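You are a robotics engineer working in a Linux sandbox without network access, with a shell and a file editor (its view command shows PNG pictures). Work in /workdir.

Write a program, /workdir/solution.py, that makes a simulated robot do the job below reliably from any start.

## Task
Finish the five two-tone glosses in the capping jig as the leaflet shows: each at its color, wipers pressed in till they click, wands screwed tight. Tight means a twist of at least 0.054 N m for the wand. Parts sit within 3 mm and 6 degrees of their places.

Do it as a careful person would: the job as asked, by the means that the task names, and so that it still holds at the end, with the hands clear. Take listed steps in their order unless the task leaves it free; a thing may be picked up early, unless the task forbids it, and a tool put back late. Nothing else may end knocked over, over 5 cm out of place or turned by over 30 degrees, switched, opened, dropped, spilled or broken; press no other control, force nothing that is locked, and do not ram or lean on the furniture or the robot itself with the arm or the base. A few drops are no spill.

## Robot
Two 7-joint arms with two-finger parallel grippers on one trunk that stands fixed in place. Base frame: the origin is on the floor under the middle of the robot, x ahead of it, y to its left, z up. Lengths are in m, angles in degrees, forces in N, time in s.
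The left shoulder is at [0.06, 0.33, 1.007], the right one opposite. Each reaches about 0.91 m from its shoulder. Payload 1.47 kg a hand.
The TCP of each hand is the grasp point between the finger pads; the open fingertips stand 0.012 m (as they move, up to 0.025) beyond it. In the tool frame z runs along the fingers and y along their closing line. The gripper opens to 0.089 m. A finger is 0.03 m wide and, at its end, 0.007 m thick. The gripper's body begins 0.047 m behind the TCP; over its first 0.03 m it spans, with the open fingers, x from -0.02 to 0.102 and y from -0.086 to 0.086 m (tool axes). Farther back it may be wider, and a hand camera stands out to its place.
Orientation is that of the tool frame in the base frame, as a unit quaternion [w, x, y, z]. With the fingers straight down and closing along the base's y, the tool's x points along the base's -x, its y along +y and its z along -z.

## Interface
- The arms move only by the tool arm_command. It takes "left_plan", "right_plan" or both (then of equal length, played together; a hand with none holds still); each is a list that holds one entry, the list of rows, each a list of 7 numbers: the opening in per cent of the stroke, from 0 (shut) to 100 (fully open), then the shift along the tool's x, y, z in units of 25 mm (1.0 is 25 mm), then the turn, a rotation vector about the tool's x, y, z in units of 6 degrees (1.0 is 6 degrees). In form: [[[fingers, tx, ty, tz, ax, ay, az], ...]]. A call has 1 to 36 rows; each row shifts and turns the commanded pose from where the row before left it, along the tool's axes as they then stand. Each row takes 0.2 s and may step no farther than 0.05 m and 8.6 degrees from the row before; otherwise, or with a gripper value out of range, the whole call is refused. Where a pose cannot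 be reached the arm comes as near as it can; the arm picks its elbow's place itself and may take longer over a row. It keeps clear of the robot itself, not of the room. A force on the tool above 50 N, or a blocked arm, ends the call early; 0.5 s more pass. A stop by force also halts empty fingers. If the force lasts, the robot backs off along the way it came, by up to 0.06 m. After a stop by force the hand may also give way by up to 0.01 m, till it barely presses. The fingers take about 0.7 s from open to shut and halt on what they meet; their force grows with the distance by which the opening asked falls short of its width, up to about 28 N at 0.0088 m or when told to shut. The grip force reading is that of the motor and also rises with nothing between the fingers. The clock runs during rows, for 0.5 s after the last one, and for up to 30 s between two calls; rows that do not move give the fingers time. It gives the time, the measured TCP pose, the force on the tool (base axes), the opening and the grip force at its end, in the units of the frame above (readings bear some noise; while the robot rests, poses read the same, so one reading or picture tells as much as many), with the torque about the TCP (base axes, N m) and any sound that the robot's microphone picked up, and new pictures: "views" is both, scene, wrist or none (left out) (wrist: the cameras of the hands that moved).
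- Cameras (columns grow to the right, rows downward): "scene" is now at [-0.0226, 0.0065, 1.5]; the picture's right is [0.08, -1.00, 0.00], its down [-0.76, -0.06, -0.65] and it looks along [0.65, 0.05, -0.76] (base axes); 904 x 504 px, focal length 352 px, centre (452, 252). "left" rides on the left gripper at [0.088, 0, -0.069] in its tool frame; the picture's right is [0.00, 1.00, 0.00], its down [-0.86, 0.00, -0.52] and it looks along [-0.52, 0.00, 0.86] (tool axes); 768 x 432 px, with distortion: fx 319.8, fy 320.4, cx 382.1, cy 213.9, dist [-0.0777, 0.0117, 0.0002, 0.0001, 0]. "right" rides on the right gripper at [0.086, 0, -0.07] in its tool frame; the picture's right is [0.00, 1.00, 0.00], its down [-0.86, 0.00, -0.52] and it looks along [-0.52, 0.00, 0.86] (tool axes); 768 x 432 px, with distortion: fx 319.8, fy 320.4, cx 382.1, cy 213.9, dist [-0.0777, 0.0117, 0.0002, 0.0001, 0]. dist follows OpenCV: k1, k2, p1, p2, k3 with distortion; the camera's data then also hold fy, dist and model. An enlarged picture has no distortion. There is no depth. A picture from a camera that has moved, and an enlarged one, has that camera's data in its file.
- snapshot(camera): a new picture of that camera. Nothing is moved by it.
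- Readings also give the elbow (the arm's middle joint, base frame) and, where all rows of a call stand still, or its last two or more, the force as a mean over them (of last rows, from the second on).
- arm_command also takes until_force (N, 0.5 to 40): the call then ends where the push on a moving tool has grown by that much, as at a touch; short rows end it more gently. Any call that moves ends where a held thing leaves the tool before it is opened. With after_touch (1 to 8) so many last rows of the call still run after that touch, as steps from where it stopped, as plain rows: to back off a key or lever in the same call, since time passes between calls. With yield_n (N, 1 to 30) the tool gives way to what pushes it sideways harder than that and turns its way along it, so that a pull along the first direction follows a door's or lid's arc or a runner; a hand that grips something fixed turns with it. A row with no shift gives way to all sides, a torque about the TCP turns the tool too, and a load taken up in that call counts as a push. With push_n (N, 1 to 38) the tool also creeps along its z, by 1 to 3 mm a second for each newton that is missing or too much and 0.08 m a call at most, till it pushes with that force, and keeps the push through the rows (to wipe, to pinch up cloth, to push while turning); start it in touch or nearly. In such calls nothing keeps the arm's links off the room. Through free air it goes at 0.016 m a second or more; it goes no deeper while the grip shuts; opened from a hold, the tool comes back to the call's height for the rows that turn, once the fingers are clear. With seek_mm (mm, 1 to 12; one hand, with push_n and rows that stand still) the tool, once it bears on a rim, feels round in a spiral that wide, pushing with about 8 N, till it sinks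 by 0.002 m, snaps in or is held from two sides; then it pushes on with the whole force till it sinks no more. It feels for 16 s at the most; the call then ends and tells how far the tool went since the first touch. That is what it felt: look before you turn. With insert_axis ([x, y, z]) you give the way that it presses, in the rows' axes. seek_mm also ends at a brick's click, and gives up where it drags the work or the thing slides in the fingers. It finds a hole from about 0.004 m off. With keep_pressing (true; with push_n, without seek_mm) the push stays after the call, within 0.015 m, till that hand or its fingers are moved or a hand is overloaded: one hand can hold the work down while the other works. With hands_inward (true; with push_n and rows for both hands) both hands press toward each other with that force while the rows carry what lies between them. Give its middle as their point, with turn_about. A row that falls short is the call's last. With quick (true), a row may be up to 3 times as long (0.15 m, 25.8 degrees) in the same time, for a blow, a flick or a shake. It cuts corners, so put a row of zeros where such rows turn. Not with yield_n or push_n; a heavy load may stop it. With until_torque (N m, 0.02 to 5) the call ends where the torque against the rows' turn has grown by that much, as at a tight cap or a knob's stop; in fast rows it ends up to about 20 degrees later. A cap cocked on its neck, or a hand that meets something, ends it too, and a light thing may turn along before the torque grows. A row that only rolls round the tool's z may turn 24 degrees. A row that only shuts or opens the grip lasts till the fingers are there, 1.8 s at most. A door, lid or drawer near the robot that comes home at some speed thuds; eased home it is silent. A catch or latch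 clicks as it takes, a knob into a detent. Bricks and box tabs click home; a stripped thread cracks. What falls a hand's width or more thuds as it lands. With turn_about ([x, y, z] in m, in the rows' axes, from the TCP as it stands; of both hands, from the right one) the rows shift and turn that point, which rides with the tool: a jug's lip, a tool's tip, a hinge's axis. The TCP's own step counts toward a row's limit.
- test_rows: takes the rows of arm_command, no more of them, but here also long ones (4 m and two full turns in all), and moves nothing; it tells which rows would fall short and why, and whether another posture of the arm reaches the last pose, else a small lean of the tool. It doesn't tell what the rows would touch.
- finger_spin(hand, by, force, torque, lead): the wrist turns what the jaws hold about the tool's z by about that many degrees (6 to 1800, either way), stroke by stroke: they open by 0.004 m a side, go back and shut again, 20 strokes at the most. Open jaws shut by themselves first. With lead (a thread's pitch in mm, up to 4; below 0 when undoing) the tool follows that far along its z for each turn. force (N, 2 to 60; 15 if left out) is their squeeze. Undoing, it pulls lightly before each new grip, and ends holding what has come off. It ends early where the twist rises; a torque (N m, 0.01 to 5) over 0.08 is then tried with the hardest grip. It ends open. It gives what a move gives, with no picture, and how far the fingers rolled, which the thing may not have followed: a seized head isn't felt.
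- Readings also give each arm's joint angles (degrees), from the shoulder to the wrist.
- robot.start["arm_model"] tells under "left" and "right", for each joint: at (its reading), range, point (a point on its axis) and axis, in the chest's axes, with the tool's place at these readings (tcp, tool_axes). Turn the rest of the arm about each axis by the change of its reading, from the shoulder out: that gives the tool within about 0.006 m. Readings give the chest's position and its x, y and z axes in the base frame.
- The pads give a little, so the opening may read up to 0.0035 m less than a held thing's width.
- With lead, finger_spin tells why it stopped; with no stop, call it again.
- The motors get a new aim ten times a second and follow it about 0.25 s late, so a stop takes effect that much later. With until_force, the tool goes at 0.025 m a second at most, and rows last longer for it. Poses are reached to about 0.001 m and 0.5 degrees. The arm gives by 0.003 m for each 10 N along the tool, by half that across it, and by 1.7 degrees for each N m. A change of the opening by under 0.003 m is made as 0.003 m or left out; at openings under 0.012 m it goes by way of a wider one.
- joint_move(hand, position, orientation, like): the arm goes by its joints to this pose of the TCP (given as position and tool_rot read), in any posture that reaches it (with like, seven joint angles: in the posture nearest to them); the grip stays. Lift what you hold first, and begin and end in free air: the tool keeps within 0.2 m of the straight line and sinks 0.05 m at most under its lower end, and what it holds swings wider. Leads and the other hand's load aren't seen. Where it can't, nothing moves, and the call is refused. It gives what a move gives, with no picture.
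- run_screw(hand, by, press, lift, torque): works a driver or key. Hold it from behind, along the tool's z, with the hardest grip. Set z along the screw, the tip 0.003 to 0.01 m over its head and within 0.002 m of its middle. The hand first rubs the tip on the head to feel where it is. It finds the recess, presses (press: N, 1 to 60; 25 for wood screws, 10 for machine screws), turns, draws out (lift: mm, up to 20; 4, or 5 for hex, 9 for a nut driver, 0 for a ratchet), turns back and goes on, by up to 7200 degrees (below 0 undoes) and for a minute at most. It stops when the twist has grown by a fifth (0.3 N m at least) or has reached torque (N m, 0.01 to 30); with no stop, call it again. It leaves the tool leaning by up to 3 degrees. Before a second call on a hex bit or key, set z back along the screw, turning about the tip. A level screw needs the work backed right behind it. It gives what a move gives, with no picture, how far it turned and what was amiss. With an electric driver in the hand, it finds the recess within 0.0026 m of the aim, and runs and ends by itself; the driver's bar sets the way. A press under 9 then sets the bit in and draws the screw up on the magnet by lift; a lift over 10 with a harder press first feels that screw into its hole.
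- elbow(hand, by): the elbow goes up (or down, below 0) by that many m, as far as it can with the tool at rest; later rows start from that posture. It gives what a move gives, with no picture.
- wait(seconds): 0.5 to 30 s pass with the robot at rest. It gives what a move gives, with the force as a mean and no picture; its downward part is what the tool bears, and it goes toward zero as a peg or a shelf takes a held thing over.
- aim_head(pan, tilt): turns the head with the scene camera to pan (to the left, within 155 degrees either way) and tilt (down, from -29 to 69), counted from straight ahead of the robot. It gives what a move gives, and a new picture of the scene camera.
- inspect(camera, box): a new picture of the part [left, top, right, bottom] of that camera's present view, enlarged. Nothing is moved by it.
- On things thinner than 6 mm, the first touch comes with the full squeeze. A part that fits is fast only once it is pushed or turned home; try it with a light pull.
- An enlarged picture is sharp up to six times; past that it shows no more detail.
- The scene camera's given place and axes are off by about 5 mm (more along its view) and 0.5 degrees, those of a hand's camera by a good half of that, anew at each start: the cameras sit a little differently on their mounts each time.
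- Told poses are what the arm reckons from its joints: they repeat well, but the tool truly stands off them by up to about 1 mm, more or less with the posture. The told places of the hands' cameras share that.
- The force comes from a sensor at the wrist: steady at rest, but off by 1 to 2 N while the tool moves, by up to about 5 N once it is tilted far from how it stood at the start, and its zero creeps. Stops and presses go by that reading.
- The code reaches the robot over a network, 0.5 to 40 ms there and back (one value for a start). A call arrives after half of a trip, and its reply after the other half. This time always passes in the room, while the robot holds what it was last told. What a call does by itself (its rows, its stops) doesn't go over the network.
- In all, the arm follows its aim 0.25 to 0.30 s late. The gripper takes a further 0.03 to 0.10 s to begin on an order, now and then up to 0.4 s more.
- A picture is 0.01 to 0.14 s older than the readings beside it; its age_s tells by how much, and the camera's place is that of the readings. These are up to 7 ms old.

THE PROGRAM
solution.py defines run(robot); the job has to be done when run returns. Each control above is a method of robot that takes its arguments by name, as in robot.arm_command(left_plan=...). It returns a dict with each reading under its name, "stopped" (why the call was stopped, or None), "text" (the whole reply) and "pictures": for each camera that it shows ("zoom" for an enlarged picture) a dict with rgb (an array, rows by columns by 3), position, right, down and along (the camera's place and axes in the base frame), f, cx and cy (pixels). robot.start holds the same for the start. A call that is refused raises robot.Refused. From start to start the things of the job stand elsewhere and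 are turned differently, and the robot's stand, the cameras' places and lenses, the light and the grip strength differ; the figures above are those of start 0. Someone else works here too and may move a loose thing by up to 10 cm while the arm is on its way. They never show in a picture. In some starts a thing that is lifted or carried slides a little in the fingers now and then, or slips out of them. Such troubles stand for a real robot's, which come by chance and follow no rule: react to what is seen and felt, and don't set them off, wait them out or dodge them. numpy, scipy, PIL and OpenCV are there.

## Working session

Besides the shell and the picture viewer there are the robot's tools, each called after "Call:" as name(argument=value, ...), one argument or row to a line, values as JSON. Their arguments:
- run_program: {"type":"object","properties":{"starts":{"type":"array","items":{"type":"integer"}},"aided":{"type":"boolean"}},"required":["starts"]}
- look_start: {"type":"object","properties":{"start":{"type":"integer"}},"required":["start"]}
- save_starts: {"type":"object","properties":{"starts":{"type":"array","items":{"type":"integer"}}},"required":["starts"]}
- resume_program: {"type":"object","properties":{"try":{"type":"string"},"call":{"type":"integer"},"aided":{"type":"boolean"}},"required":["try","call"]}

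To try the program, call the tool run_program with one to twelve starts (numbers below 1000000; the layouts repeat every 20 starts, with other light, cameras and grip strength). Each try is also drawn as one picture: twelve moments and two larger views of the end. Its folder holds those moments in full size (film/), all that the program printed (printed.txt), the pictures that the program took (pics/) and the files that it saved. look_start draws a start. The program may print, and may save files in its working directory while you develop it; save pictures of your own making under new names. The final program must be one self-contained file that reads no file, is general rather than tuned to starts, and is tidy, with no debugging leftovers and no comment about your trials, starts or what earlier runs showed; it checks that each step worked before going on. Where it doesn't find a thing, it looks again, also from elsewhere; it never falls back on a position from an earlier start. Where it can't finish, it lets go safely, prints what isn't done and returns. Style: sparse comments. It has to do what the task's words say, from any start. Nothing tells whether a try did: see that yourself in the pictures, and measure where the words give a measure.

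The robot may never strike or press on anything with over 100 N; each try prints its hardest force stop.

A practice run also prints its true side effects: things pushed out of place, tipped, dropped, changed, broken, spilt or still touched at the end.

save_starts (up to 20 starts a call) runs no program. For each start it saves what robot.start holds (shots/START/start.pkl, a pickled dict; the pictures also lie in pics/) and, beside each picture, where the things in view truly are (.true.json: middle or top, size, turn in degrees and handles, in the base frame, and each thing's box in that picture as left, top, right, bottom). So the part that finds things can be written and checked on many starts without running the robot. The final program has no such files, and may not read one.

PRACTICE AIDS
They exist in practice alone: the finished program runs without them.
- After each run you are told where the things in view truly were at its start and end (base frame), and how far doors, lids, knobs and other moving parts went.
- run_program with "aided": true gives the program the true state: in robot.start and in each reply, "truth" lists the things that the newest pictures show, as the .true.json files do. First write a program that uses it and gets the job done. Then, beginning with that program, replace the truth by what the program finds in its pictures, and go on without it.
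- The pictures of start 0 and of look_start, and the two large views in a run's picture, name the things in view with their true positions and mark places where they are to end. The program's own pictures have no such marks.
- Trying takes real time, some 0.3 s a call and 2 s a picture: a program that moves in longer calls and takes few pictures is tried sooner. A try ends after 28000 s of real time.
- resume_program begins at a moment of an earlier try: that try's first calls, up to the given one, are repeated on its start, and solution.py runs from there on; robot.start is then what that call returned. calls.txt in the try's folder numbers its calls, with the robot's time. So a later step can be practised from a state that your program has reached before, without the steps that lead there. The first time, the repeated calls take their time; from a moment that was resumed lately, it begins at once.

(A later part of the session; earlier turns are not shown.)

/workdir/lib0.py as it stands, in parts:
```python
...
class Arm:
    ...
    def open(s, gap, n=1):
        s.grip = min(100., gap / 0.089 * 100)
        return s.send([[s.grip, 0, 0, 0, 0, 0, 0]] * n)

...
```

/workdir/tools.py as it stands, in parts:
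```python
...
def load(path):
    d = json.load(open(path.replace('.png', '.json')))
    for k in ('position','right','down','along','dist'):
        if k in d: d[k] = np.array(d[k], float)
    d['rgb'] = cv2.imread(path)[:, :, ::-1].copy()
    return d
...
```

Call:
run_program(
  starts=[7,3,13,6,10,17],
  aided=true,
)

```text
start 7: the program ran to its end; ended at 57 s after 54 calls; force stops 0; side effects: none; picture: runs/009_start7/film.png
truly, at the start (base frame, m): glitter gloss barrel middle [0.502, 0.25, 0.799], turned -94.0 degrees; glitter gloss barrel middle [0.508, 0.158, 0.799], turned -90.0 degrees; glitter gloss barrel middle [0.497, 0.341, 0.799], turned -86.0 degrees; glitter gloss barrel middle [0.481, 0.202, 0.799], turned -82.0 degrees; glitter gloss barrel middle [0.476, 0.294, 0.799], turned -78.0 degrees; wiper middle [0.396, -0.278, 0.772], turned -80.0 degrees; wand middle [0.475, -0.265, 0.809], turned -80.0 degrees; wiper middle [0.404, -0.324, 0.772], turned -80.0 degrees; wand middle [0.482, -0.31, 0.809], turned -80.0 degrees; wiper middle [0.411, -0.369, 0.772], turned -80.0 degrees; wand middle [0.49, -0.356, 0.809], turned -80.0 degrees; wiper middle [0.419, -0.414, 0.772], turned -80.0 degrees; wand middle [0.498, -0.401, 0.809], turned -80.0 degrees; wiper middle [0.426, -0.46, 0.772], turned -80.0 degrees; wand middle [0.505, -0.447, 0.809], turned -80.0 degrees; filled tube tray middle [0.49, 0.249, 0.766], turned -86.0 degrees
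truly, at the end (base frame, m): glitter gloss barrel middle [0.502, 0.25, 0.799], turned -94.0 degrees; glitter gloss barrel middle [0.508, 0.158, 0.799], turned -90.0 degrees; glitter gloss barrel middle [0.481, 0.202, 0.799], turned -82.0 degrees; glitter gloss barrel middle [0.476, 0.294, 0.799], turned -78.0 degrees; wiper middle [0.396, -0.278, 0.772], turned -80.0 degrees; wand middle [0.475, -0.265, 0.809], turned -80.0 degrees; wiper middle [0.404, -0.324, 0.772], turned -80.0 degrees; wand middle [0.482, -0.31, 0.809], turned -80.0 degrees; wiper middle [0.411, -0.369, 0.772], turned -80.0 degrees; wand middle [0.49, -0.356, 0.809], turned -80.0 degrees; wiper middle [0.419, -0.414, 0.772], turned -80.0 degrees; wand middle [0.498, -0.401, 0.809], turned -80.0 degrees; wiper middle [0.426, -0.46, 0.772], turned -80.0 degrees; wand middle [0.505, -0.447, 0.809], turned -80.0 degrees; wand tray middle [0.455, -0.362, 0.787], turned -80.0 degrees; filled tube tray middle [0.49, 0.249, 0.766], turned -86.0 degrees
jig [[0.525, -0.05, 0.777]] [0.4928 0.249  0.799 ]
view: t=26.5 p=[ 0.465  -0.0494  0.8606] gap=0.0888 gf=0.1 F=[1.2 0.2 0.3] T=[-0.02, 0.18, -0.02] stop=None []
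view: t=28.3 p=[ 0.4948 -0.0209  0.8802] gap=0.0888 gf=0.0 F=[ 0.9  0.1 -0.2] T=[-0.02, 0.12, -0.03] stop=None []
view: t=31.1 p=[ 0.4844 -0.0197  0.8999] gap=0.0888 gf=0.0 F=[0.5 0.3 1.2] T=[-0.08, 0.15, 0.0] stop=None []
view: t=48.0 p=[ 0.4651 -0.0502  0.8597] gap=0.0888 gf=0.0 F=[-0.1  0.1 -0.1] T=[-0.05, -0.01, -0.03] stop=None []
view: t=49.7 p=[ 0.4946 -0.0801  0.8802] gap=0.0888 gf=0.0 F=[-0.2  0.3 -0.1] T=[-0.05, -0.02, -0.03] stop=None []
view: t=52.6 p=[ 0.4856 -0.0801  0.9   ] gap=0.0888 gf=0.0 F=[ 0.  -0.3 -0.2] T=[0.0, 0.01, -0.01] stop=None []

start 3: the program ran to its end; ended at 60 s after 54 calls; force stops 0; side effects: none; picture: runs/009_start3/film.png
truly, at the start (base frame, m): glitter gloss barrel middle [0.621, 0.291, 0.799], turned -101.0 degrees; glitter gloss barrel middle [0.616, 0.199, 0.799], turned -97.0 degrees; glitter gloss barrel middle [0.626, 0.383, 0.799], turned -93.0 degrees; glitter gloss barrel middle [0.595, 0.246, 0.799], turned -89.0 degrees; glitter gloss barrel middle [0.6, 0.338, 0.799], turned -85.0 degrees; wiper middle [0.576, -0.199, 0.772], turned -86.0 degrees; wand middle [0.656, -0.193, 0.809], turned -86.0 degrees; wiper middle [0.58, -0.245, 0.772], turned -86.0 degrees; wand middle [0.659, -0.239, 0.809], turned -86.0 degrees; wiper middle [0.583, -0.291, 0.772], turned -86.0 degrees; wand middle [0.663, -0.284, 0.809], turned -86.0 degrees; wiper middle [0.587, -0.336, 0.772], turned -86.0 degrees; wand middle [0.666, -0.33, 0.809], turned -86.0 degrees; wiper middle [0.59, -0.382, 0.772], turned -86.0 degrees; wand middle [0.67, -0.376, 0.809], turned -86.0 degrees; capping leaflet middle [0.599, 0.659, 0.893], turned -92.0 degrees
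truly, at the end (base frame, m): glitter gloss barrel middle [0.621, 0.291, 0.799], turned -101.0 degrees; glitter gloss barrel middle [0.616, 0.199, 0.799], turned -97.0 degrees; glitter gloss barrel middle [0.626, 0.383, 0.799], turned -93.0 degrees; glitter gloss barrel middle [0.595, 0.246, 0.799], turned -89.0 degrees; glitter gloss barrel middle [0.6, 0.338, 0.799], turned -85.0 degrees; wiper middle [0.576, -0.199, 0.772], turned -86.0 degrees; wand middle [0.656, -0.193, 0.809], turned -86.0 degrees; wiper middle [0.58, -0.245, 0.772], turned -86.0 degrees; wand middle [0.659, -0.239, 0.809], turned -86.0 degrees; wiper middle [0.583, -0.291, 0.772], turned -86.0 degrees; wand middle [0.663, -0.284, 0.809], turned -86.0 degrees; wiper middle [0.587, -0.336, 0.772], turned -86.0 degrees; wand middle [0.666, -0.33, 0.809], turned -86.0 degrees; wiper middle [0.59, -0.382, 0.772], turned -86.0 degrees; wand middle [0.67, -0.376, 0.809], turned -86.0 degrees; filled tube tray middle [0.609, 0.292, 0.766], turned -93.0 degrees
jig [[0.675, 0.0, 0.777]] [0.6116 0.2914 0.799 ]
view: t=27.5 p=[ 6.151e-01 -1.000e-04  8.608e-01] gap=0.0889 gf=0.0 F=[0.  0.2 0.5] T=[-0.01, 0.05, -0.02] stop=None []
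view: t=29.3 p=[0.6456 0.0301 0.88  ] gap=0.0889 gf=0.0 F=[0.  0.  0.3] T=[0.01, 0.03, 0.0] stop=None []
view: t=32.2 p=[0.634  0.0299 0.9   ] gap=0.0889 gf=0.0 F=[-0.3  0.2  0.3] T=[-0.04, -0.03, -0.05] stop=None []
view: t=50.4 p=[6.151e-01 1.000e-04 8.601e-01] gap=0.0889 gf=0.0 F=[ 0.2 -0.1 -0.1] T=[0.01, 0.03, 0.01] stop=None []
view: t=52.2 p=[ 0.6453 -0.0305  0.88  ] gap=0.0889 gf=0.0 F=[0.4 0.  0.2] T=[-0.01, 0.06, -0.01] stop=None []
view: t=55.1 p=[ 0.6353 -0.0294  0.9002] gap=0.0889 gf=0.0 F=[ 0.2  0.  -0.1] T=[0.0, 0.03, 0.01] stop=None []

start 13: the program ran to its end; ended at 61 s after 54 calls; force stops 0; side effects: none; picture: runs/009_start13/film.png
truly, at the start (base frame, m): glitter gloss barrel middle [0.705, 0.347, 0.799], turned -95.0 degrees; glitter gloss barrel middle [0.71, 0.255, 0.799], turned -91.0 degrees; glitter gloss barrel middle [0.699, 0.439, 0.799], turned -87.0 degrees; glitter gloss barrel middle [0.683, 0.3, 0.799], turned -83.0 degrees; glitter gloss barrel middle [0.678, 0.391, 0.799], turned -79.0 degrees; wiper middle [0.638, -0.169, 0.772], turned -87.0 degrees; wand middle [0.717, -0.165, 0.809], turned -87.0 degrees; wiper middle [0.64, -0.215, 0.772], turned -87.0 degrees; wand middle [0.72, -0.211, 0.809], turned -87.0 degrees; wiper middle [0.642, -0.261, 0.772], turned -87.0 degrees; wand middle [0.722, -0.257, 0.809], turned -87.0 degrees; wiper middle [0.644, -0.307, 0.772], turned -87.0 degrees; wand middle [0.724, -0.303, 0.809], turned -87.0 degrees; wiper middle [0.646, -0.353, 0.772], turned -87.0 degrees; wand middle [0.726, -0.349, 0.809], turned -87.0 degrees; capping jig middle [0.725, 0.05, 0.777], turned -90.0 degrees
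truly, at the end (base frame, m): glitter gloss barrel middle [0.705, 0.347, 0.799], turned -95.0 degrees; glitter gloss barrel middle [0.71, 0.255, 0.799], turned -91.0 degrees; glitter gloss barrel middle [0.699, 0.439, 0.799], turned -87.0 degrees; glitter gloss barrel middle [0.683, 0.3, 0.799], turned -83.0 degrees; glitter gloss barrel middle [0.678, 0.391, 0.799], turned -79.0 degrees; wiper middle [0.638, -0.169, 0.772], turned -87.0 degrees; wand middle [0.717, -0.165, 0.809], turned -87.0 degrees; wiper middle [0.64, -0.215, 0.772], turned -87.0 degrees; wand middle [0.72, -0.211, 0.809], turned -87.0 degrees; wand middle [0.722, -0.257, 0.809], turned -87.0 degrees; wand middle [0.724, -0.303, 0.809], turned -87.0 degrees; wand middle [0.726, -0.349, 0.809], turned -87.0 degrees; filled tube tray middle [0.693, 0.346, 0.766], turned -87.0 degrees
jig [[0.725, 0.05, 0.777]] [0.695  0.3464 0.799 ]
view: t=27.7 p=[0.6648 0.0505 0.8604] gap=0.0888 gf=0.1 F=[ 0.   0.6 -0.8] T=[-0.05, -0.08, -0.06] stop=None []
view: t=29.8 p=[0.6954 0.0799 0.8801] gap=0.0888 gf=0.1 F=[-0.1  0.4 -0.4] T=[-0.06, -0.04, -0.02] stop=None []
view: t=32.6 p=[0.6845 0.0795 0.9003] gap=0.0888 gf=0.0 F=[ 0.3  0.4 -1. ] T=[0.02, -0.05, -0.03] stop=None []
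view: t=51.5 p=[0.665  0.0497 0.8597] gap=0.0888 gf=0.0 F=[0.  0.4 0.2] T=[-0.05, 0.0, -0.03] stop=None []
view: t=53.5 p=[0.695  0.0192 0.8804] gap=0.0888 gf=0.1 F=[0.  0.4 0.1] T=[-0.04, 0.01, -0.01] stop=None []
view: t=56.3 p=[0.6846 0.0206 0.8993] gap=0.0888 gf=0.1 F=[0.3 0.8 0.3] T=[-0.1, 0.02, -0.04] stop=None []

start 6: the program ran to its end; ended at 59 s after 54 calls; force stops 0; side effects: none; picture: runs/009_start6/film.png
truly, at the start (base frame, m): glitter gloss barrel middle [0.548, 0.441, 0.799], turned -108.0 degrees; glitter gloss barrel middle [0.532, 0.35, 0.799], turned -104.0 degrees; glitter gloss barrel middle [0.564, 0.532, 0.799], turned -100.0 degrees; glitter gloss barrel middle [0.516, 0.4, 0.799], turned -96.0 degrees; glitter gloss barrel middle [0.532, 0.49, 0.799], turned -92.0 degrees; wiper middle [0.531, -0.068, 0.772], turned -90.0 degrees; wand middle [0.611, -0.069, 0.809], turned -90.0 degrees; wiper middle [0.531, -0.114, 0.772], turned -90.0 degrees; wand middle [0.611, -0.115, 0.809], turned -90.0 degrees; wiper middle [0.531, -0.16, 0.772], turned -90.0 degrees; wand middle [0.611, -0.161, 0.809], turned -90.0 degrees; wiper middle [0.53, -0.206, 0.772], turned -90.0 degrees; wand middle [0.61, -0.207, 0.809], turned -90.0 degrees; wiper middle [0.53, -0.252, 0.772], turned -90.0 degrees; wand middle [0.61, -0.253, 0.809], turned -90.0 degrees; filled tube tray middle [0.536, 0.443, 0.766], turned -100.0 degrees
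truly, at the end (base frame, m): glitter gloss barrel middle [0.548, 0.441, 0.799], turned -108.0 degrees; glitter gloss barrel middle [0.532, 0.35, 0.799], turned -104.0 degrees; glitter gloss barrel middle [0.564, 0.532, 0.799], turned -100.0 degrees; glitter gloss barrel middle [0.516, 0.4, 0.799], turned -96.0 degrees; glitter gloss barrel middle [0.532, 0.49, 0.799], turned -92.0 degrees; wiper middle [0.531, -0.068, 0.772], turned -90.0 degrees; wand middle [0.611, -0.069, 0.809], turned -90.0 degrees; wiper middle [0.531, -0.114, 0.772], turned -90.0 degrees; wand middle [0.611, -0.115, 0.809], turned -90.0 degrees; wiper middle [0.531, -0.16, 0.772], turned -90.0 degrees; wand middle [0.611, -0.161, 0.809], turned -90.0 degrees; wiper middle [0.53, -0.206, 0.772], turned -90.0 degrees; wand middle [0.61, -0.207, 0.809], turned -90.0 degrees; wiper middle [0.53, -0.252, 0.772], turned -90.0 degrees; wand middle [0.61, -0.253, 0.809], turned -90.0 degrees; filled tube tray middle [0.536, 0.443, 0.766], turned -100.0 degrees
jig [[0.625, 0.15, 0.777]] [0.5384 0.4426 0.799 ]
view: t=25.9 p=[0.5648 0.1504 0.8608] gap=0.0888 gf=0.0 F=[-0.1 -0.2  0.1] T=[0.05, 0.0, 0.0] stop=None []
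view: t=27.8 p=[0.5948 0.1791 0.8793] gap=0.0888 gf=0.0 F=[-0.2 -0.1  0.1] T=[0.02, -0.01, -0.01] stop=None []
view: t=30.6 p=[0.5851 0.1802 0.9008] gap=0.0888 gf=0.0 F=[ 0.3 -0.5  0. ] T=[0.08, 0.03, 0.07] stop=None []
view: t=49.3 p=[0.5654 0.1498 0.8604] gap=0.0888 gf=0.1 F=[ 0.4  0.1 -0.3] T=[0.0, 0.05, 0.0] stop=None []
view: t=51.4 p=[0.5942 0.12   0.879 ] gap=0.0888 gf=0.0 F=[-0.6 -0.1 -0.2] T=[0.02, -0.07, 0.03] stop=None []
view: t=54.2 p=[0.5859 0.12   0.9005] gap=0.0888 gf=0.0 F=[ 1.4  0.  -0.3] T=[0.03, 0.17, 0.07] stop=None []

start 10: the program ran to its end; ended at 58 s after 54 calls; force stops 0; side effects: none; picture: runs/009_start10/film.png
truly, at the start (base frame, m): glitter gloss barrel middle [0.619, 0.39, 0.799], turned -95.0 degrees; glitter gloss barrel middle [0.624, 0.298, 0.799], turned -91.0 degrees; glitter gloss barrel middle [0.615, 0.482, 0.799], turned -87.0 degrees; glitter gloss barrel middle [0.598, 0.343, 0.799], turned -83.0 degrees; glitter gloss barrel middle [0.593, 0.434, 0.799], turned -79.0 degrees; wiper middle [0.53, -0.108, 0.772], turned -101.0 degrees; wand middle [0.609, -0.123, 0.809], turned -101.0 degrees; wiper middle [0.522, -0.153, 0.772], turned -101.0 degrees; wand middle [0.6, -0.168, 0.809], turned -101.0 degrees; wiper middle [0.513, -0.199, 0.772], turned -101.0 degrees; wand middle [0.592, -0.214, 0.809], turned -101.0 degrees; wiper middle [0.504, -0.244, 0.772], turned -101.0 degrees; wand middle [0.583, -0.259, 0.809], turned -101.0 degrees; wiper middle [0.496, -0.289, 0.772], turned -101.0 degrees; wand middle [0.574, -0.304, 0.809], turned -101.0 degrees; capping jig middle [0.625, 0.1, 0.777], turned -90.0 degrees
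truly, at the end (base frame, m): glitter gloss barrel middle [0.619, 0.39, 0.799], turned -95.0 degrees; glitter gloss barrel middle [0.624, 0.298, 0.799], turned -91.0 degrees; glitter gloss barrel middle [0.615, 0.482, 0.799], turned -87.0 degrees; glitter gloss barrel middle [0.598, 0.343, 0.799], turned -83.0 degrees; glitter gloss barrel middle [0.593, 0.434, 0.799], turned -79.0 degrees; wiper middle [0.53, -0.108, 0.772], turned -101.0 degrees; wand middle [0.609, -0.123, 0.809], turned -101.0 degrees; wiper middle [0.522, -0.153, 0.772], turned -101.0 degrees; wand middle [0.6, -0.168, 0.809], turned -101.0 degrees; wiper middle [0.513, -0.199, 0.772], turned -101.0 degrees; wand middle [0.592, -0.214, 0.809], turned -101.0 degrees; wiper middle [0.504, -0.244, 0.772], turned -101.0 degrees; wand middle [0.583, -0.259, 0.809], turned -101.0 degrees; wiper middle [0.496, -0.289, 0.772], turned -101.0 degrees; wand middle [0.574, -0.304, 0.809], turned -101.0 degrees; wand tray middle [0.557, -0.207, 0.787], turned -101.0 degrees
jig [[0.625, 0.1, 0.777]] [0.6098 0.3894 0.799 ]
view: t=26.1 p=[0.5649 0.0995 0.8604] gap=0.0887 gf=0.0 F=[ 0.   0.1 -0.3] T=[0.01, -0.05, -0.02] stop=None []
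view: t=27.9 p=[0.5954 0.13   0.8798] gap=0.0887 gf=0.1 F=[-0.3  0.4 -0.6] T=[-0.06, -0.06, -0.01] stop=None []
view: t=30.7 p=[0.585  0.1306 0.8999] gap=0.0887 gf=0.0 F=[ 0.1 -0.3 -0.3] T=[0.06, -0.01, 0.03] stop=None []
view: t=48.3 p=[0.5652 0.0998 0.8599] gap=0.0887 gf=0.2 F=[ 0.3 -0.1 -0.3] T=[0.01, 0.02, 0.0] stop=None []
view: t=50.1 p=[0.5946 0.0706 0.8797] gap=0.0887 gf=0.1 F=[-0.2  0.1  0.1] T=[-0.01, -0.02, 0.0] stop=None []
view: t=52.9 p=[0.5851 0.07   0.9003] gap=0.0887 gf=0.1 F=[ 0.4  0.2 -0.7] T=[0.02, 0.01, 0.0] stop=None []

start 17: the program ran to its end; ended at 57 s after 54 calls; force stops 0; side effects: none; picture: runs/009_start17/film.png
truly, at the start (base frame, m): glitter gloss barrel middle [0.525, 0.231, 0.799], turned -99.0 degrees; glitter gloss barrel middle [0.523, 0.139, 0.799], turned -95.0 degrees; glitter gloss barrel middle [0.527, 0.323, 0.799], turned -91.0 degrees; glitter gloss barrel middle [0.5, 0.185, 0.799], turned -87.0 degrees; glitter gloss barrel middle [0.502, 0.277, 0.799], turned -83.0 degrees; wiper middle [0.44, -0.258, 0.772], turned -79.0 degrees; wand middle [0.519, -0.243, 0.809], turned -79.0 degrees; wiper middle [0.449, -0.303, 0.772], turned -79.0 degrees; wand middle [0.527, -0.288, 0.809], turned -79.0 degrees; wiper middle [0.457, -0.348, 0.772], turned -79.0 degrees; wand middle [0.536, -0.333, 0.809], turned -79.0 degrees; wiper middle [0.466, -0.393, 0.772], turned -79.0 degrees; wand middle [0.544, -0.379, 0.809], turned -79.0 degrees; wiper middle [0.474, -0.438, 0.772], turned -79.0 degrees; wand middle [0.553, -0.424, 0.809], turned -79.0 degrees; wand tray middle [0.501, -0.34, 0.787], turned -79.0 degrees
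truly, at the end (base frame, m): glitter gloss barrel middle [0.525, 0.231, 0.799], turned -99.0 degrees; glitter gloss barrel middle [0.523, 0.139, 0.799], turned -95.0 degrees; glitter gloss barrel middle [0.527, 0.323, 0.799], turned -91.0 degrees; glitter gloss barrel middle [0.5, 0.185, 0.799], turned -87.0 degrees; glitter gloss barrel middle [0.502, 0.277, 0.799], turned -83.0 degrees; wiper middle [0.44, -0.258, 0.772], turned -79.0 degrees; wand middle [0.519, -0.243, 0.809], turned -79.0 degrees; wiper middle [0.449, -0.303, 0.772], turned -79.0 degrees; wand middle [0.527, -0.288, 0.809], turned -79.0 degrees; wiper middle [0.457, -0.348, 0.772], turned -79.0 degrees; wand middle [0.536, -0.333, 0.809], turned -79.0 degrees; wiper middle [0.466, -0.393, 0.772], turned -79.0 degrees; wand middle [0.544, -0.379, 0.809], turned -79.0 degrees; wiper middle [0.474, -0.438, 0.772], turned -79.0 degrees; wand middle [0.553, -0.424, 0.809], turned -79.0 degrees; wand tray middle [0.501, -0.34, 0.787], turned -79.0 degrees
jig [[0.575, -0.05, 0.777]] [0.5154 0.231  0.799 ]
view: t=26.7 p=[ 0.5154 -0.0494  0.8596] gap=0.0888 gf=0.0 F=[ 0.1 -0.5 -0.2] T=[0.05, 0.01, 0.04] stop=None []
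view: t=28.6 p=[ 0.5449 -0.0199  0.8814] gap=0.0888 gf=0.1 F=[ 0.2 -0.2 -0.3] T=[0.0, 0.01, 0.0] stop=None []
view: t=31.4 p=[ 0.535  -0.0209  0.8996] gap=0.0888 gf=0.0 F=[ 0.  -0.4 -0.2] T=[0.05, 0.0, 0.03] stop=None []
view: t=48.8 p=[ 0.5157 -0.0503  0.8597] gap=0.0888 gf=0.0 F=[-0.3  0.  -0.1] T=[0.0, -0.04, 0.0] stop=None []
view: t=50.6 p=[ 0.5446 -0.0796  0.8801] gap=0.0888 gf=0.1 F=[-0.1  0.1  0. ] T=[-0.02, -0.01, 0.0] stop=None []
view: t=53.4 p=[ 0.5354 -0.0808  0.9003] gap=0.0888 gf=0.0 F=[0.  0.1 0. ] T=[-0.01, -0.01, -0.01] stop=None []
```

```bash
cd /workdir; ls runs/009_start7; python3 - <<'EOF'
import pickle, cv2, numpy as np
ims=[]
for s,h in ((7,'left'),(13,'right'),(3,'left')):
    log=pickle.load(open(f'runs/009_start{s}/log.pkl','rb'))
    L=[e for e in log if e['hand']==h and e['tag'] in ('fR','f')]
    print([ (e['tag'],e['gap'],e['pic']['f'],e['pic']['cx'],e['pic']['cy']) for e in L], L[0]['keys'][-6:])
    for e in (L[0],L[2]):
        im=e['pic']['rgb'][:432,:,::-1].astype(float)
        ims.append((255*(im/255)**0.55).astype(np.uint8))
cv2.imwrite('v/a.png',np.vstack([np.hstack(ims[i:i+2]) for i in range(0,6,2)]))
EOF
```

```text
calls.txt
film
film.png
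log.pkl
pics
printed.txt
solution.py
[('fR', 0.0888, 930.7, -122.3, -104.6), ('f', 0.05, 842.6, 384.3, -67.5), ('f', 0.02, 842.6, 384.3, -67.5)] ['stopped', 'text', '2.91 times; it has an f, cx and cy of its own', 'truth', 'pictures']
[('fR', 0.0888, 930.7, -122.3, -104.6), ('f', 0.05, 842.6, 384.3, -67.5), ('f', 0.02, 842.6, 384.3, -67.5)] ['stopped', 'text', '2.91 times; it has an f, cx and cy of its own', 'truth', 'pictures']
[('fR', 0.0889, 930.7, -122.3, -104.6), ('f', 0.0499, 842.6, 384.3, -67.5), ('f', 0.02, 842.6, 384.3, -67.5)] ['stopped', 'text', '2.91 times; it has an f, cx and cy of its own', 'truth', 'pictures']
```

View /workdir/v/a.png

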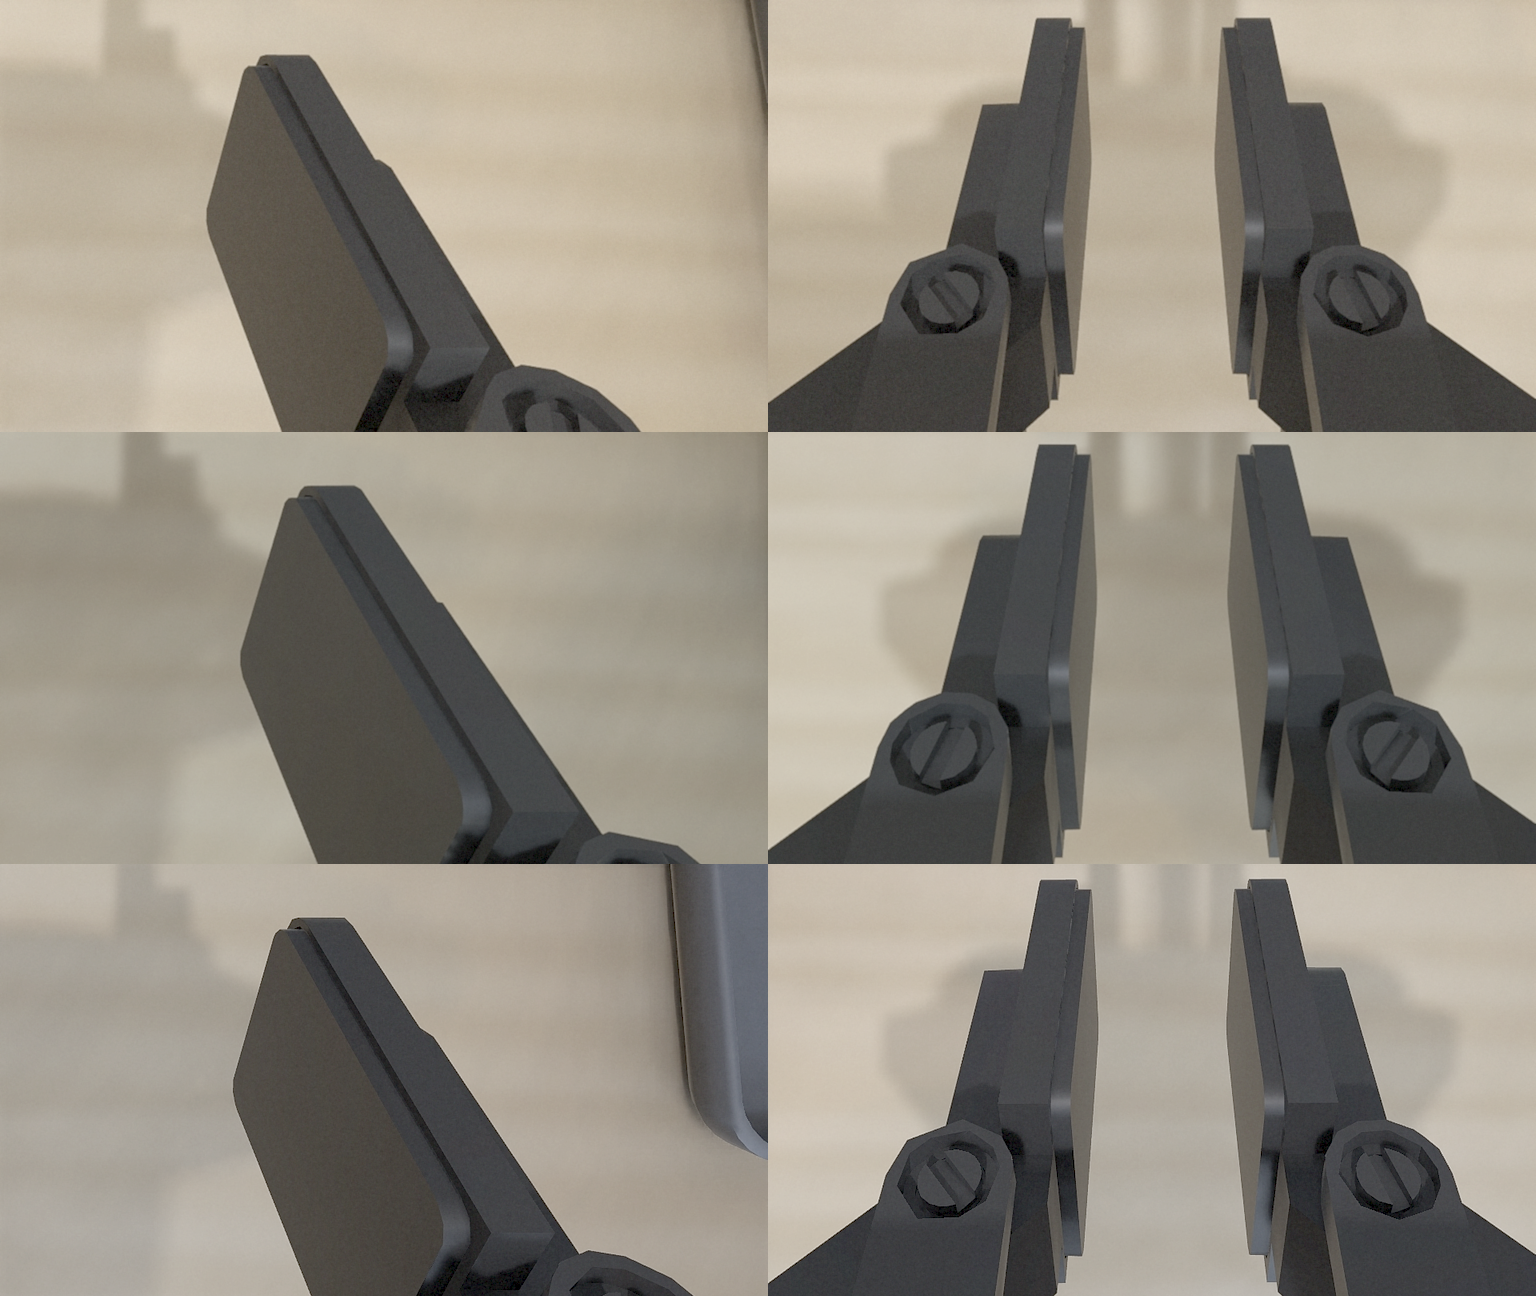

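```bash
cd /workdir; cat > fingerfit.py <<'EOF'
import pickle, cv2, numpy as np
from scipy.spatial.transform import Rotation as Rot
from scipy.optimize import least_squares
from scipy.ndimage import map_coordinates
np.set_printoptions(precision=3, suppress=True, linewidth=160)
def tip(g): return -0.0298 + np.sqrt(0.055**2 - ((g - 0.018) / 2)**2)
# line: fixed coords by name, running axis and range (finger frame: x, y outward from pad face, z from tip) mm
LINES = dict(
 plate_out=(2, [16, 7, 0], (-30, -5)),
 plate_tip=(1, [15, 0, -0.5], (3, 6)),
 pad_tip=(0, [0, 0, -1], (-11, 11)),
 pad_far=(2, [-15, 0, 0], (-30, -6)),
 rib_out=(2, [8, 12, 0], (-32, -12)),
 rib_end=(1, [8, 0, -8], (9, 11)),
)
def nominal(e):
    p = e['pic']; A = np.array([p['right'], p['down'], p['along']]).T
    return e['R'].T @ A, e['R'].T @ (p['position'] - e['p'])
def proj(pic, A, c, P):
    q = (P - c) @ A
    return q[..., :2] / q[..., 2:] * pic['f'] + [pic['cx'], pic['cy']]
def unproj(e, uv, axis, val):
    A, c = nominal(e); p = e['pic']
    r = A @ np.array([(uv[0] - p['cx']) / p['f'], (uv[1] - p['cy']) / p['f'], 1])
    P = c + r * (val - c[axis]) / r[axis]
    return np.array([P[0], abs(P[1]) - e['gap'] / 2, P[2] - tip(e['gap'])]) * 1000
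if __name__ == '__main__':
    for s in (7, 3, 13, 6, 10, 17):
        log = pickle.load(open(f'runs/009_start{s}/log.pkl', 'rb'))
        for h in ('left', 'right'):
            e = [e for e in log if e['hand'] == h and e['tag'] == 'fR'][0]
            A, c = nominal(e); print(s, h, c * 1000, A[:, 2], A[:, 0])
    print(e['keys'])
    log = pickle.load(open(f'runs/009_start7/log.pkl', 'rb'))
    L = [e for e in log if e['hand'] == 'left' and e['tag'] in ('fR', 'f')]
    g = L[0]['gap'] / 2
    for uv in ((248, 67), (207, 215), (282, 431), (385, 345)): print('pad', unproj(L[0], uv, 1, g))
    for uv in ((312, 56), (375, 160), (488, 346)): print('plate', unproj(L[0], uv, 1, g + 0.007))
    for uv in ((385, 162), (513, 365)): print('rib', unproj(L[0], uv, 1, g + 0.012))
    for uv in ((556, 104), (592, 245)): print('rib', unproj(L[2], uv, 1, 0.01 + 0.012))
    for uv in ((502, 18), (520, 103), (545, 228)): print('plate', unproj(L[2], uv, 1, 0.01 + 0.007))
    for uv in ((453, 28), (446, 160), (464, 373)): print('pad', unproj(L[2], uv, 1, 0.01))
EOF
python3 fingerfit.py
```

```text
7 left [ 86.039  -0.136 -70.712] [-0.517 -0.     0.856] [-0.002  1.    -0.001]
7 right [ 86.639  -0.38  -69.184] [-0.517  0.002  0.856] [-0.     1.    -0.002]
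3 left [ 86.161   0.479 -70.52 ] [-0.517 -0.001  0.856] [0.    1.    0.001]
3 right [ 85.767  -0.892 -69.478] [-0.517 -0.001  0.856] [-0.001  1.     0.001]
13 left [ 85.851   0.044 -70.591] [-0.518 -0.     0.855] [0.002 1.    0.001]
13 right [ 86.093  -0.708 -69.247] [-0.517 -0.     0.856] [0. 1. 0.]
6 left [ 87.017  -0.163 -70.008] [-0.517 -0.     0.856] [-0.001  1.    -0.001]
6 right [ 85.655   1.155 -69.582] [-0.516 -0.002  0.856] [-0.003  1.     0.001]
10 left [ 86.863   0.46  -70.223] [-0.517 -0.002  0.856] [-0.002  1.     0.001]
10 right [ 85.489   0.482 -69.991] [-0.516  0.     0.857] [-0.001  1.    -0.001]
17 left [ 86.231   0.308 -70.45 ] [-0.517 -0.     0.856] [-0.001  1.     0.   ]
17 right [ 85.562  -0.473 -70.191] [-0.517 -0.002  0.856] [-0.001  1.     0.002]
['stopped', 'text', '2.91 times; it has an f, cx and cy of its own', 'truth', 'pictures']
pad [10.298  0.     2.232]
pad [-16.419   0.      2.604]
pad [-17.944   0.    -25.572]
pad [  9.725   0.    -33.386]
plate [12.432  7.     1.736]
plate [ 12.477   7.    -14.559]
plate [ 12.573   7.    -35.351]
rib [ 6.739 12.    -9.517]
rib [  7.162  12.    -33.664]
rib [ 10.037  12.    -13.731]
rib [ 10.087  12.    -35.735]
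plate [10.961  7.     3.548]
plate [ 11.487   7.    -15.112]
plate [ 11.381   7.    -34.555]
pad [8.164 0.    4.788]
pad [-19.4     0.      4.672]
pad [-19.808  -0.    -31.906]
```

```bash
cd /workdir; cat > fingerfit2.py <<'EOF'
from fingerfit import *
def sdf(rgb):
    g = cv2.GaussianBlur(rgb.astype(np.float32).mean(2), (0, 0), 0.8)
    lo, hi = np.percentile(g, 8), np.percentile(g, 70)
    up = cv2.resize(g, None, fx=3, fy=3, interpolation=cv2.INTER_CUBIC)
    m = (up < lo + 0.45 * (hi - lo)).astype(np.uint8)
    n, lab, st, _ = cv2.connectedComponentsWithStats(1 - m)
    for i in range(1, n):
        if st[i, 4] < 30000: m[lab == i] = 1
    d = cv2.distanceTransform(1 - m, cv2.DIST_L2, 0) - cv2.distanceTransform(m, cv2.DIST_L2, 0)
    return cv2.GaussianBlur(d / 3, (0, 0), 2)
names = ['plate_x', 'plate_y', 'ptip_x', 'pad_z', 'pad_x', 'rib_x', 'rib_y', 'ribend_z']
m0 = np.array([15.5, 7, 15.0, -1, -14.5, 10, 12, -12.])
def model(m, gap, side):
    px, py, tx, pz, fx, rx, ry, rz = m
    t = np.linspace(0, 1, 10)[:, None]
    seg = [([px, py, -4], [px, py, -11]), ([tx, 3.3, 0], [tx, 5.8, 0]), ([-9, 0, pz], [9, 0, pz]), ([fx, 0, -6], [fx, 0, -24])]
    if gap < 0.06: seg += [([rx, ry, -17], [rx, ry, -31]), ([rx, 9.5, rz], [rx, 11, rz])]
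    P = np.vstack([np.array(a) * (1 - t) + np.array(b) * t for a, b in seg]) / 1000
    P = P + [0, gap / 2, tip(gap)]
    return P * [1, side, 1]
data = []
for s in (7, 3, 13, 6, 10, 17):
    log = pickle.load(open(f'runs/009_start{s}/log.pkl', 'rb'))
    for h in ('left', 'right'):
        E = [e for e in log if e['hand'] == h and e['tag'] in ('fL', 'fR', 'f')]
        for e in E: e['sdf'] = sdf(e['pic']['rgb'])
        data.append((s, h, E, nominal(E[0]), log))
def cam(nom, x):
    return nom[0] @ Rot.from_rotvec(np.radians(x[3:6])).as_matrix(), nom[1] + x[:3] / 1000
def pts(e, nom, x, m):
    A, c = cam(nom, x)
    sides = {'fL': [-1], 'fR': [1], 'f': [-1, 1]}[e['tag']]
    P = np.vstack([model(m, e['gap'], sd) for sd in sides])
    pic = dict(e['pic']); 
    if len(x) > 6: pic['f'] = pic['f'] * (1 + x[6] / 100)
    return proj(pic, A, c, P)
def res(d, x, m):
    out = []
    for e in d[2]:
        uv = pts(e, d[3], x, m)
        out.append(map_coordinates(e['sdf'], [uv[:, 1] * 3 + 1, uv[:, 0] * 3 + 1], order=1, mode='nearest'))
    return np.concatenate(out)
if __name__ == '__main__':
  for NP in (6, 7):
    X = []
    for d in data:
        best = min((least_squares(lambda x: np.r_[res(d, x, m0), x[3:] * 10], np.r_[np.random.randn(3) * 2 * (k > 0), np.zeros(NP - 3)], loss='soft_l1', f_scale=2, diff_step=None, x_scale=1.0) for k in range(6)), key=lambda r: r.cost)
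        X.append(best.x)
    def allres(v):
        m = v[:8]
        return np.concatenate([res(d, v[8 + NP * i:8 + NP * i + NP], m) for i, d in enumerate(data)] + [[(m[0] - 1 + m[4]) * 30, (m[2] - m[0] + 0.5) * 30]])
    r = least_squares(allres, np.r_[m0, np.concatenate(X)], loss='soft_l1', f_scale=0.5, max_nfev=40)
    m = r.x[:8]; X = r.x[8:].reshape(-1, NP)
    print(dict(zip(names, m.round(2))))
    for d, x in zip(data, X): print(d[0], d[1], x, cam(d[3], x)[1] * 1000, 'rms %.2f med %.2f' % (res(d, x, m).std(), np.median(abs(res(d, x, m)))))
    print('mean', X.mean(0), X.std(0))
    pickle.dump((m, X), open(f'fing{NP}.pkl', 'wb'))
  m, X = pickle.load(open('fing6.pkl', 'rb'))
  ims = []
  for e in data[0][2]:
    im = e['pic']['rgb'][:432, :, ::-1].copy()
    for u, v in pts(e, data[0][3], X[0], m): cv2.circle(im, (int(round(u)), int(round(v))), 1, (0, 0, 255), -1)
    ims.append(im)
  cv2.imwrite('v/a.png', np.vstack([np.hstack(ims[:2]), np.hstack(ims[2:])]))
EOF
time python3 fingerfit2.py
```

```text
{'plate_x': np.float64(15.77), 'plate_y': np.float64(6.84), 'ptip_x': np.float64(14.63), 'pad_z': np.float64(-0.04), 'pad_x': np.float64(-14.76), 'rib_x': np.float64(8.51), 'rib_y': np.float64(13.57), 'ribend_z': np.float64(-11.2)}
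7 left [ 2.722 -0.324 -3.11   0.106  0.182 -0.149] [ 88.762  -0.46  -73.822] rms 0.59 med 0.32
7 right [ 1.009 -2.303  3.376 -0.517 -0.026  0.058] [ 87.649  -2.682 -65.808] rms 0.80 med 0.35
3 left [-0.665 -2.172  1.405 -0.154  0.169  0.24 ] [ 85.496  -1.694 -69.115] rms 0.75 med 0.28
3 right [-1.426  1.524 -1.833 -0.115 -0.041 -0.09 ] [ 84.342   0.632 -71.31 ] rms 2.42 med 0.38
13 left [-2.669 -0.664  1.705 -0.092  0.07   0.168] [ 83.182  -0.619 -68.886] rms 0.82 med 0.23
13 right [-2.639 -0.849  1.833 -0.051  0.044 -0.026] [ 83.454  -1.557 -67.414] rms 0.81 med 0.25
6 left [-3.6    3.035  6.654 -0.633  0.386  0.121] [ 83.416   2.872 -63.354] rms 4.22 med 0.41
6 right [-0.124  1.236 -0.109  0.193 -0.005 -0.084] [ 85.531   2.292 -69.691] rms 0.82 med 0.31
10 left [-0.333 -0.651  1.125 -0.582  0.325 -0.178] [ 86.53   -0.192 -69.098] rms 0.74 med 0.40
10 right [ 0.156 -1.977  2.061  0.544  0.074 -0.363] [ 85.645  -1.494 -67.93 ] rms 0.93 med 0.50
17 left [-4.529  1.866  5.642 -0.276  0.137 -0.008] [ 81.702   2.174 -64.808] rms 2.09 med 0.30
17 right [ 1.216  0.908 -0.528  0.653 -0.183  0.129] [ 86.778   0.435 -70.719] rms 0.71 med 0.34
mean [-0.907 -0.031  1.518 -0.077  0.094 -0.015] [2.046 1.658 2.691 0.391 0.152 0.163]
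{'plate_x': np.float64(15.73), 'plate_y': np.float64(6.86), 'ptip_x': np.float64(14.54), 'pad_z': np.float64(-0.17), 'pad_x': np.float64(-14.78), 'rib_x': np.float64(8.59), 'rib_y': np.float64(13.52), 'ribend_z': np.float64(-11.4)}
7 left [ 1.401 -0.197 -0.697  0.027  0.128 -0.142 -2.43 ] [ 87.44   -0.333 -71.409] rms 0.64 med 0.44
7 right [ 0.624 -1.914  2.093 -0.025 -0.204  0.08   0.437] [ 87.263  -2.294 -67.091] rms 0.82 med 0.37
3 left [-0.731 -1.951  1.123 -0.081  0.071  0.263  0.046] [ 85.43   -1.472 -69.396] rms 0.73 med 0.31
3 right [-1.869  1.302 -0.746 -0.24   0.058 -0.109 -1.08 ] [ 83.899   0.41  -70.224] rms 2.43 med 0.52
13 left [-3.398 -0.701  1.856  0.168  0.089  0.175 -0.676] [ 82.453  -0.656 -68.735] rms 0.83 med 0.31
13 right [-3.438 -0.875 -0.21   0.833  0.069  0.017  0.687] [ 82.655  -1.583 -69.457] rms 0.95 med 0.37
6 left [-3.154  3.097  5.919 -0.669  0.355  0.123  0.771] [ 83.863   2.934 -64.089] rms 4.01 med 0.42
6 right [-0.137  0.755  0.278  0.064  0.205 -0.129 -0.319] [ 85.518   1.81  -69.304] rms 0.79 med 0.34
10 left [-1.256 -0.689  1.278 -0.243  0.346 -0.174 -0.821] [ 85.606  -0.229 -68.945] rms 0.76 med 0.38
10 right [ 0.359 -1.776  3.079  0.149 -0.018 -0.352 -0.534] [ 85.848  -1.294 -66.912] rms 0.86 med 0.44
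17 left [-4.172  1.315  5.35  -0.394  0.394 -0.059  0.371] [ 82.059   1.623 -65.101] rms 2.01 med 0.37
17 right [ 0.357  0.655  0.68   0.695 -0.076  0.1   -1.422] [ 85.918   0.183 -69.512] rms 0.71 med 0.30
mean [-1.285 -0.081  1.667  0.024  0.118 -0.017 -0.414] [1.806 1.481 2.084 0.403 0.173 0.167 0.911]
real	1m1.209s
user	1m9.809s
sys	0m1.148s
```

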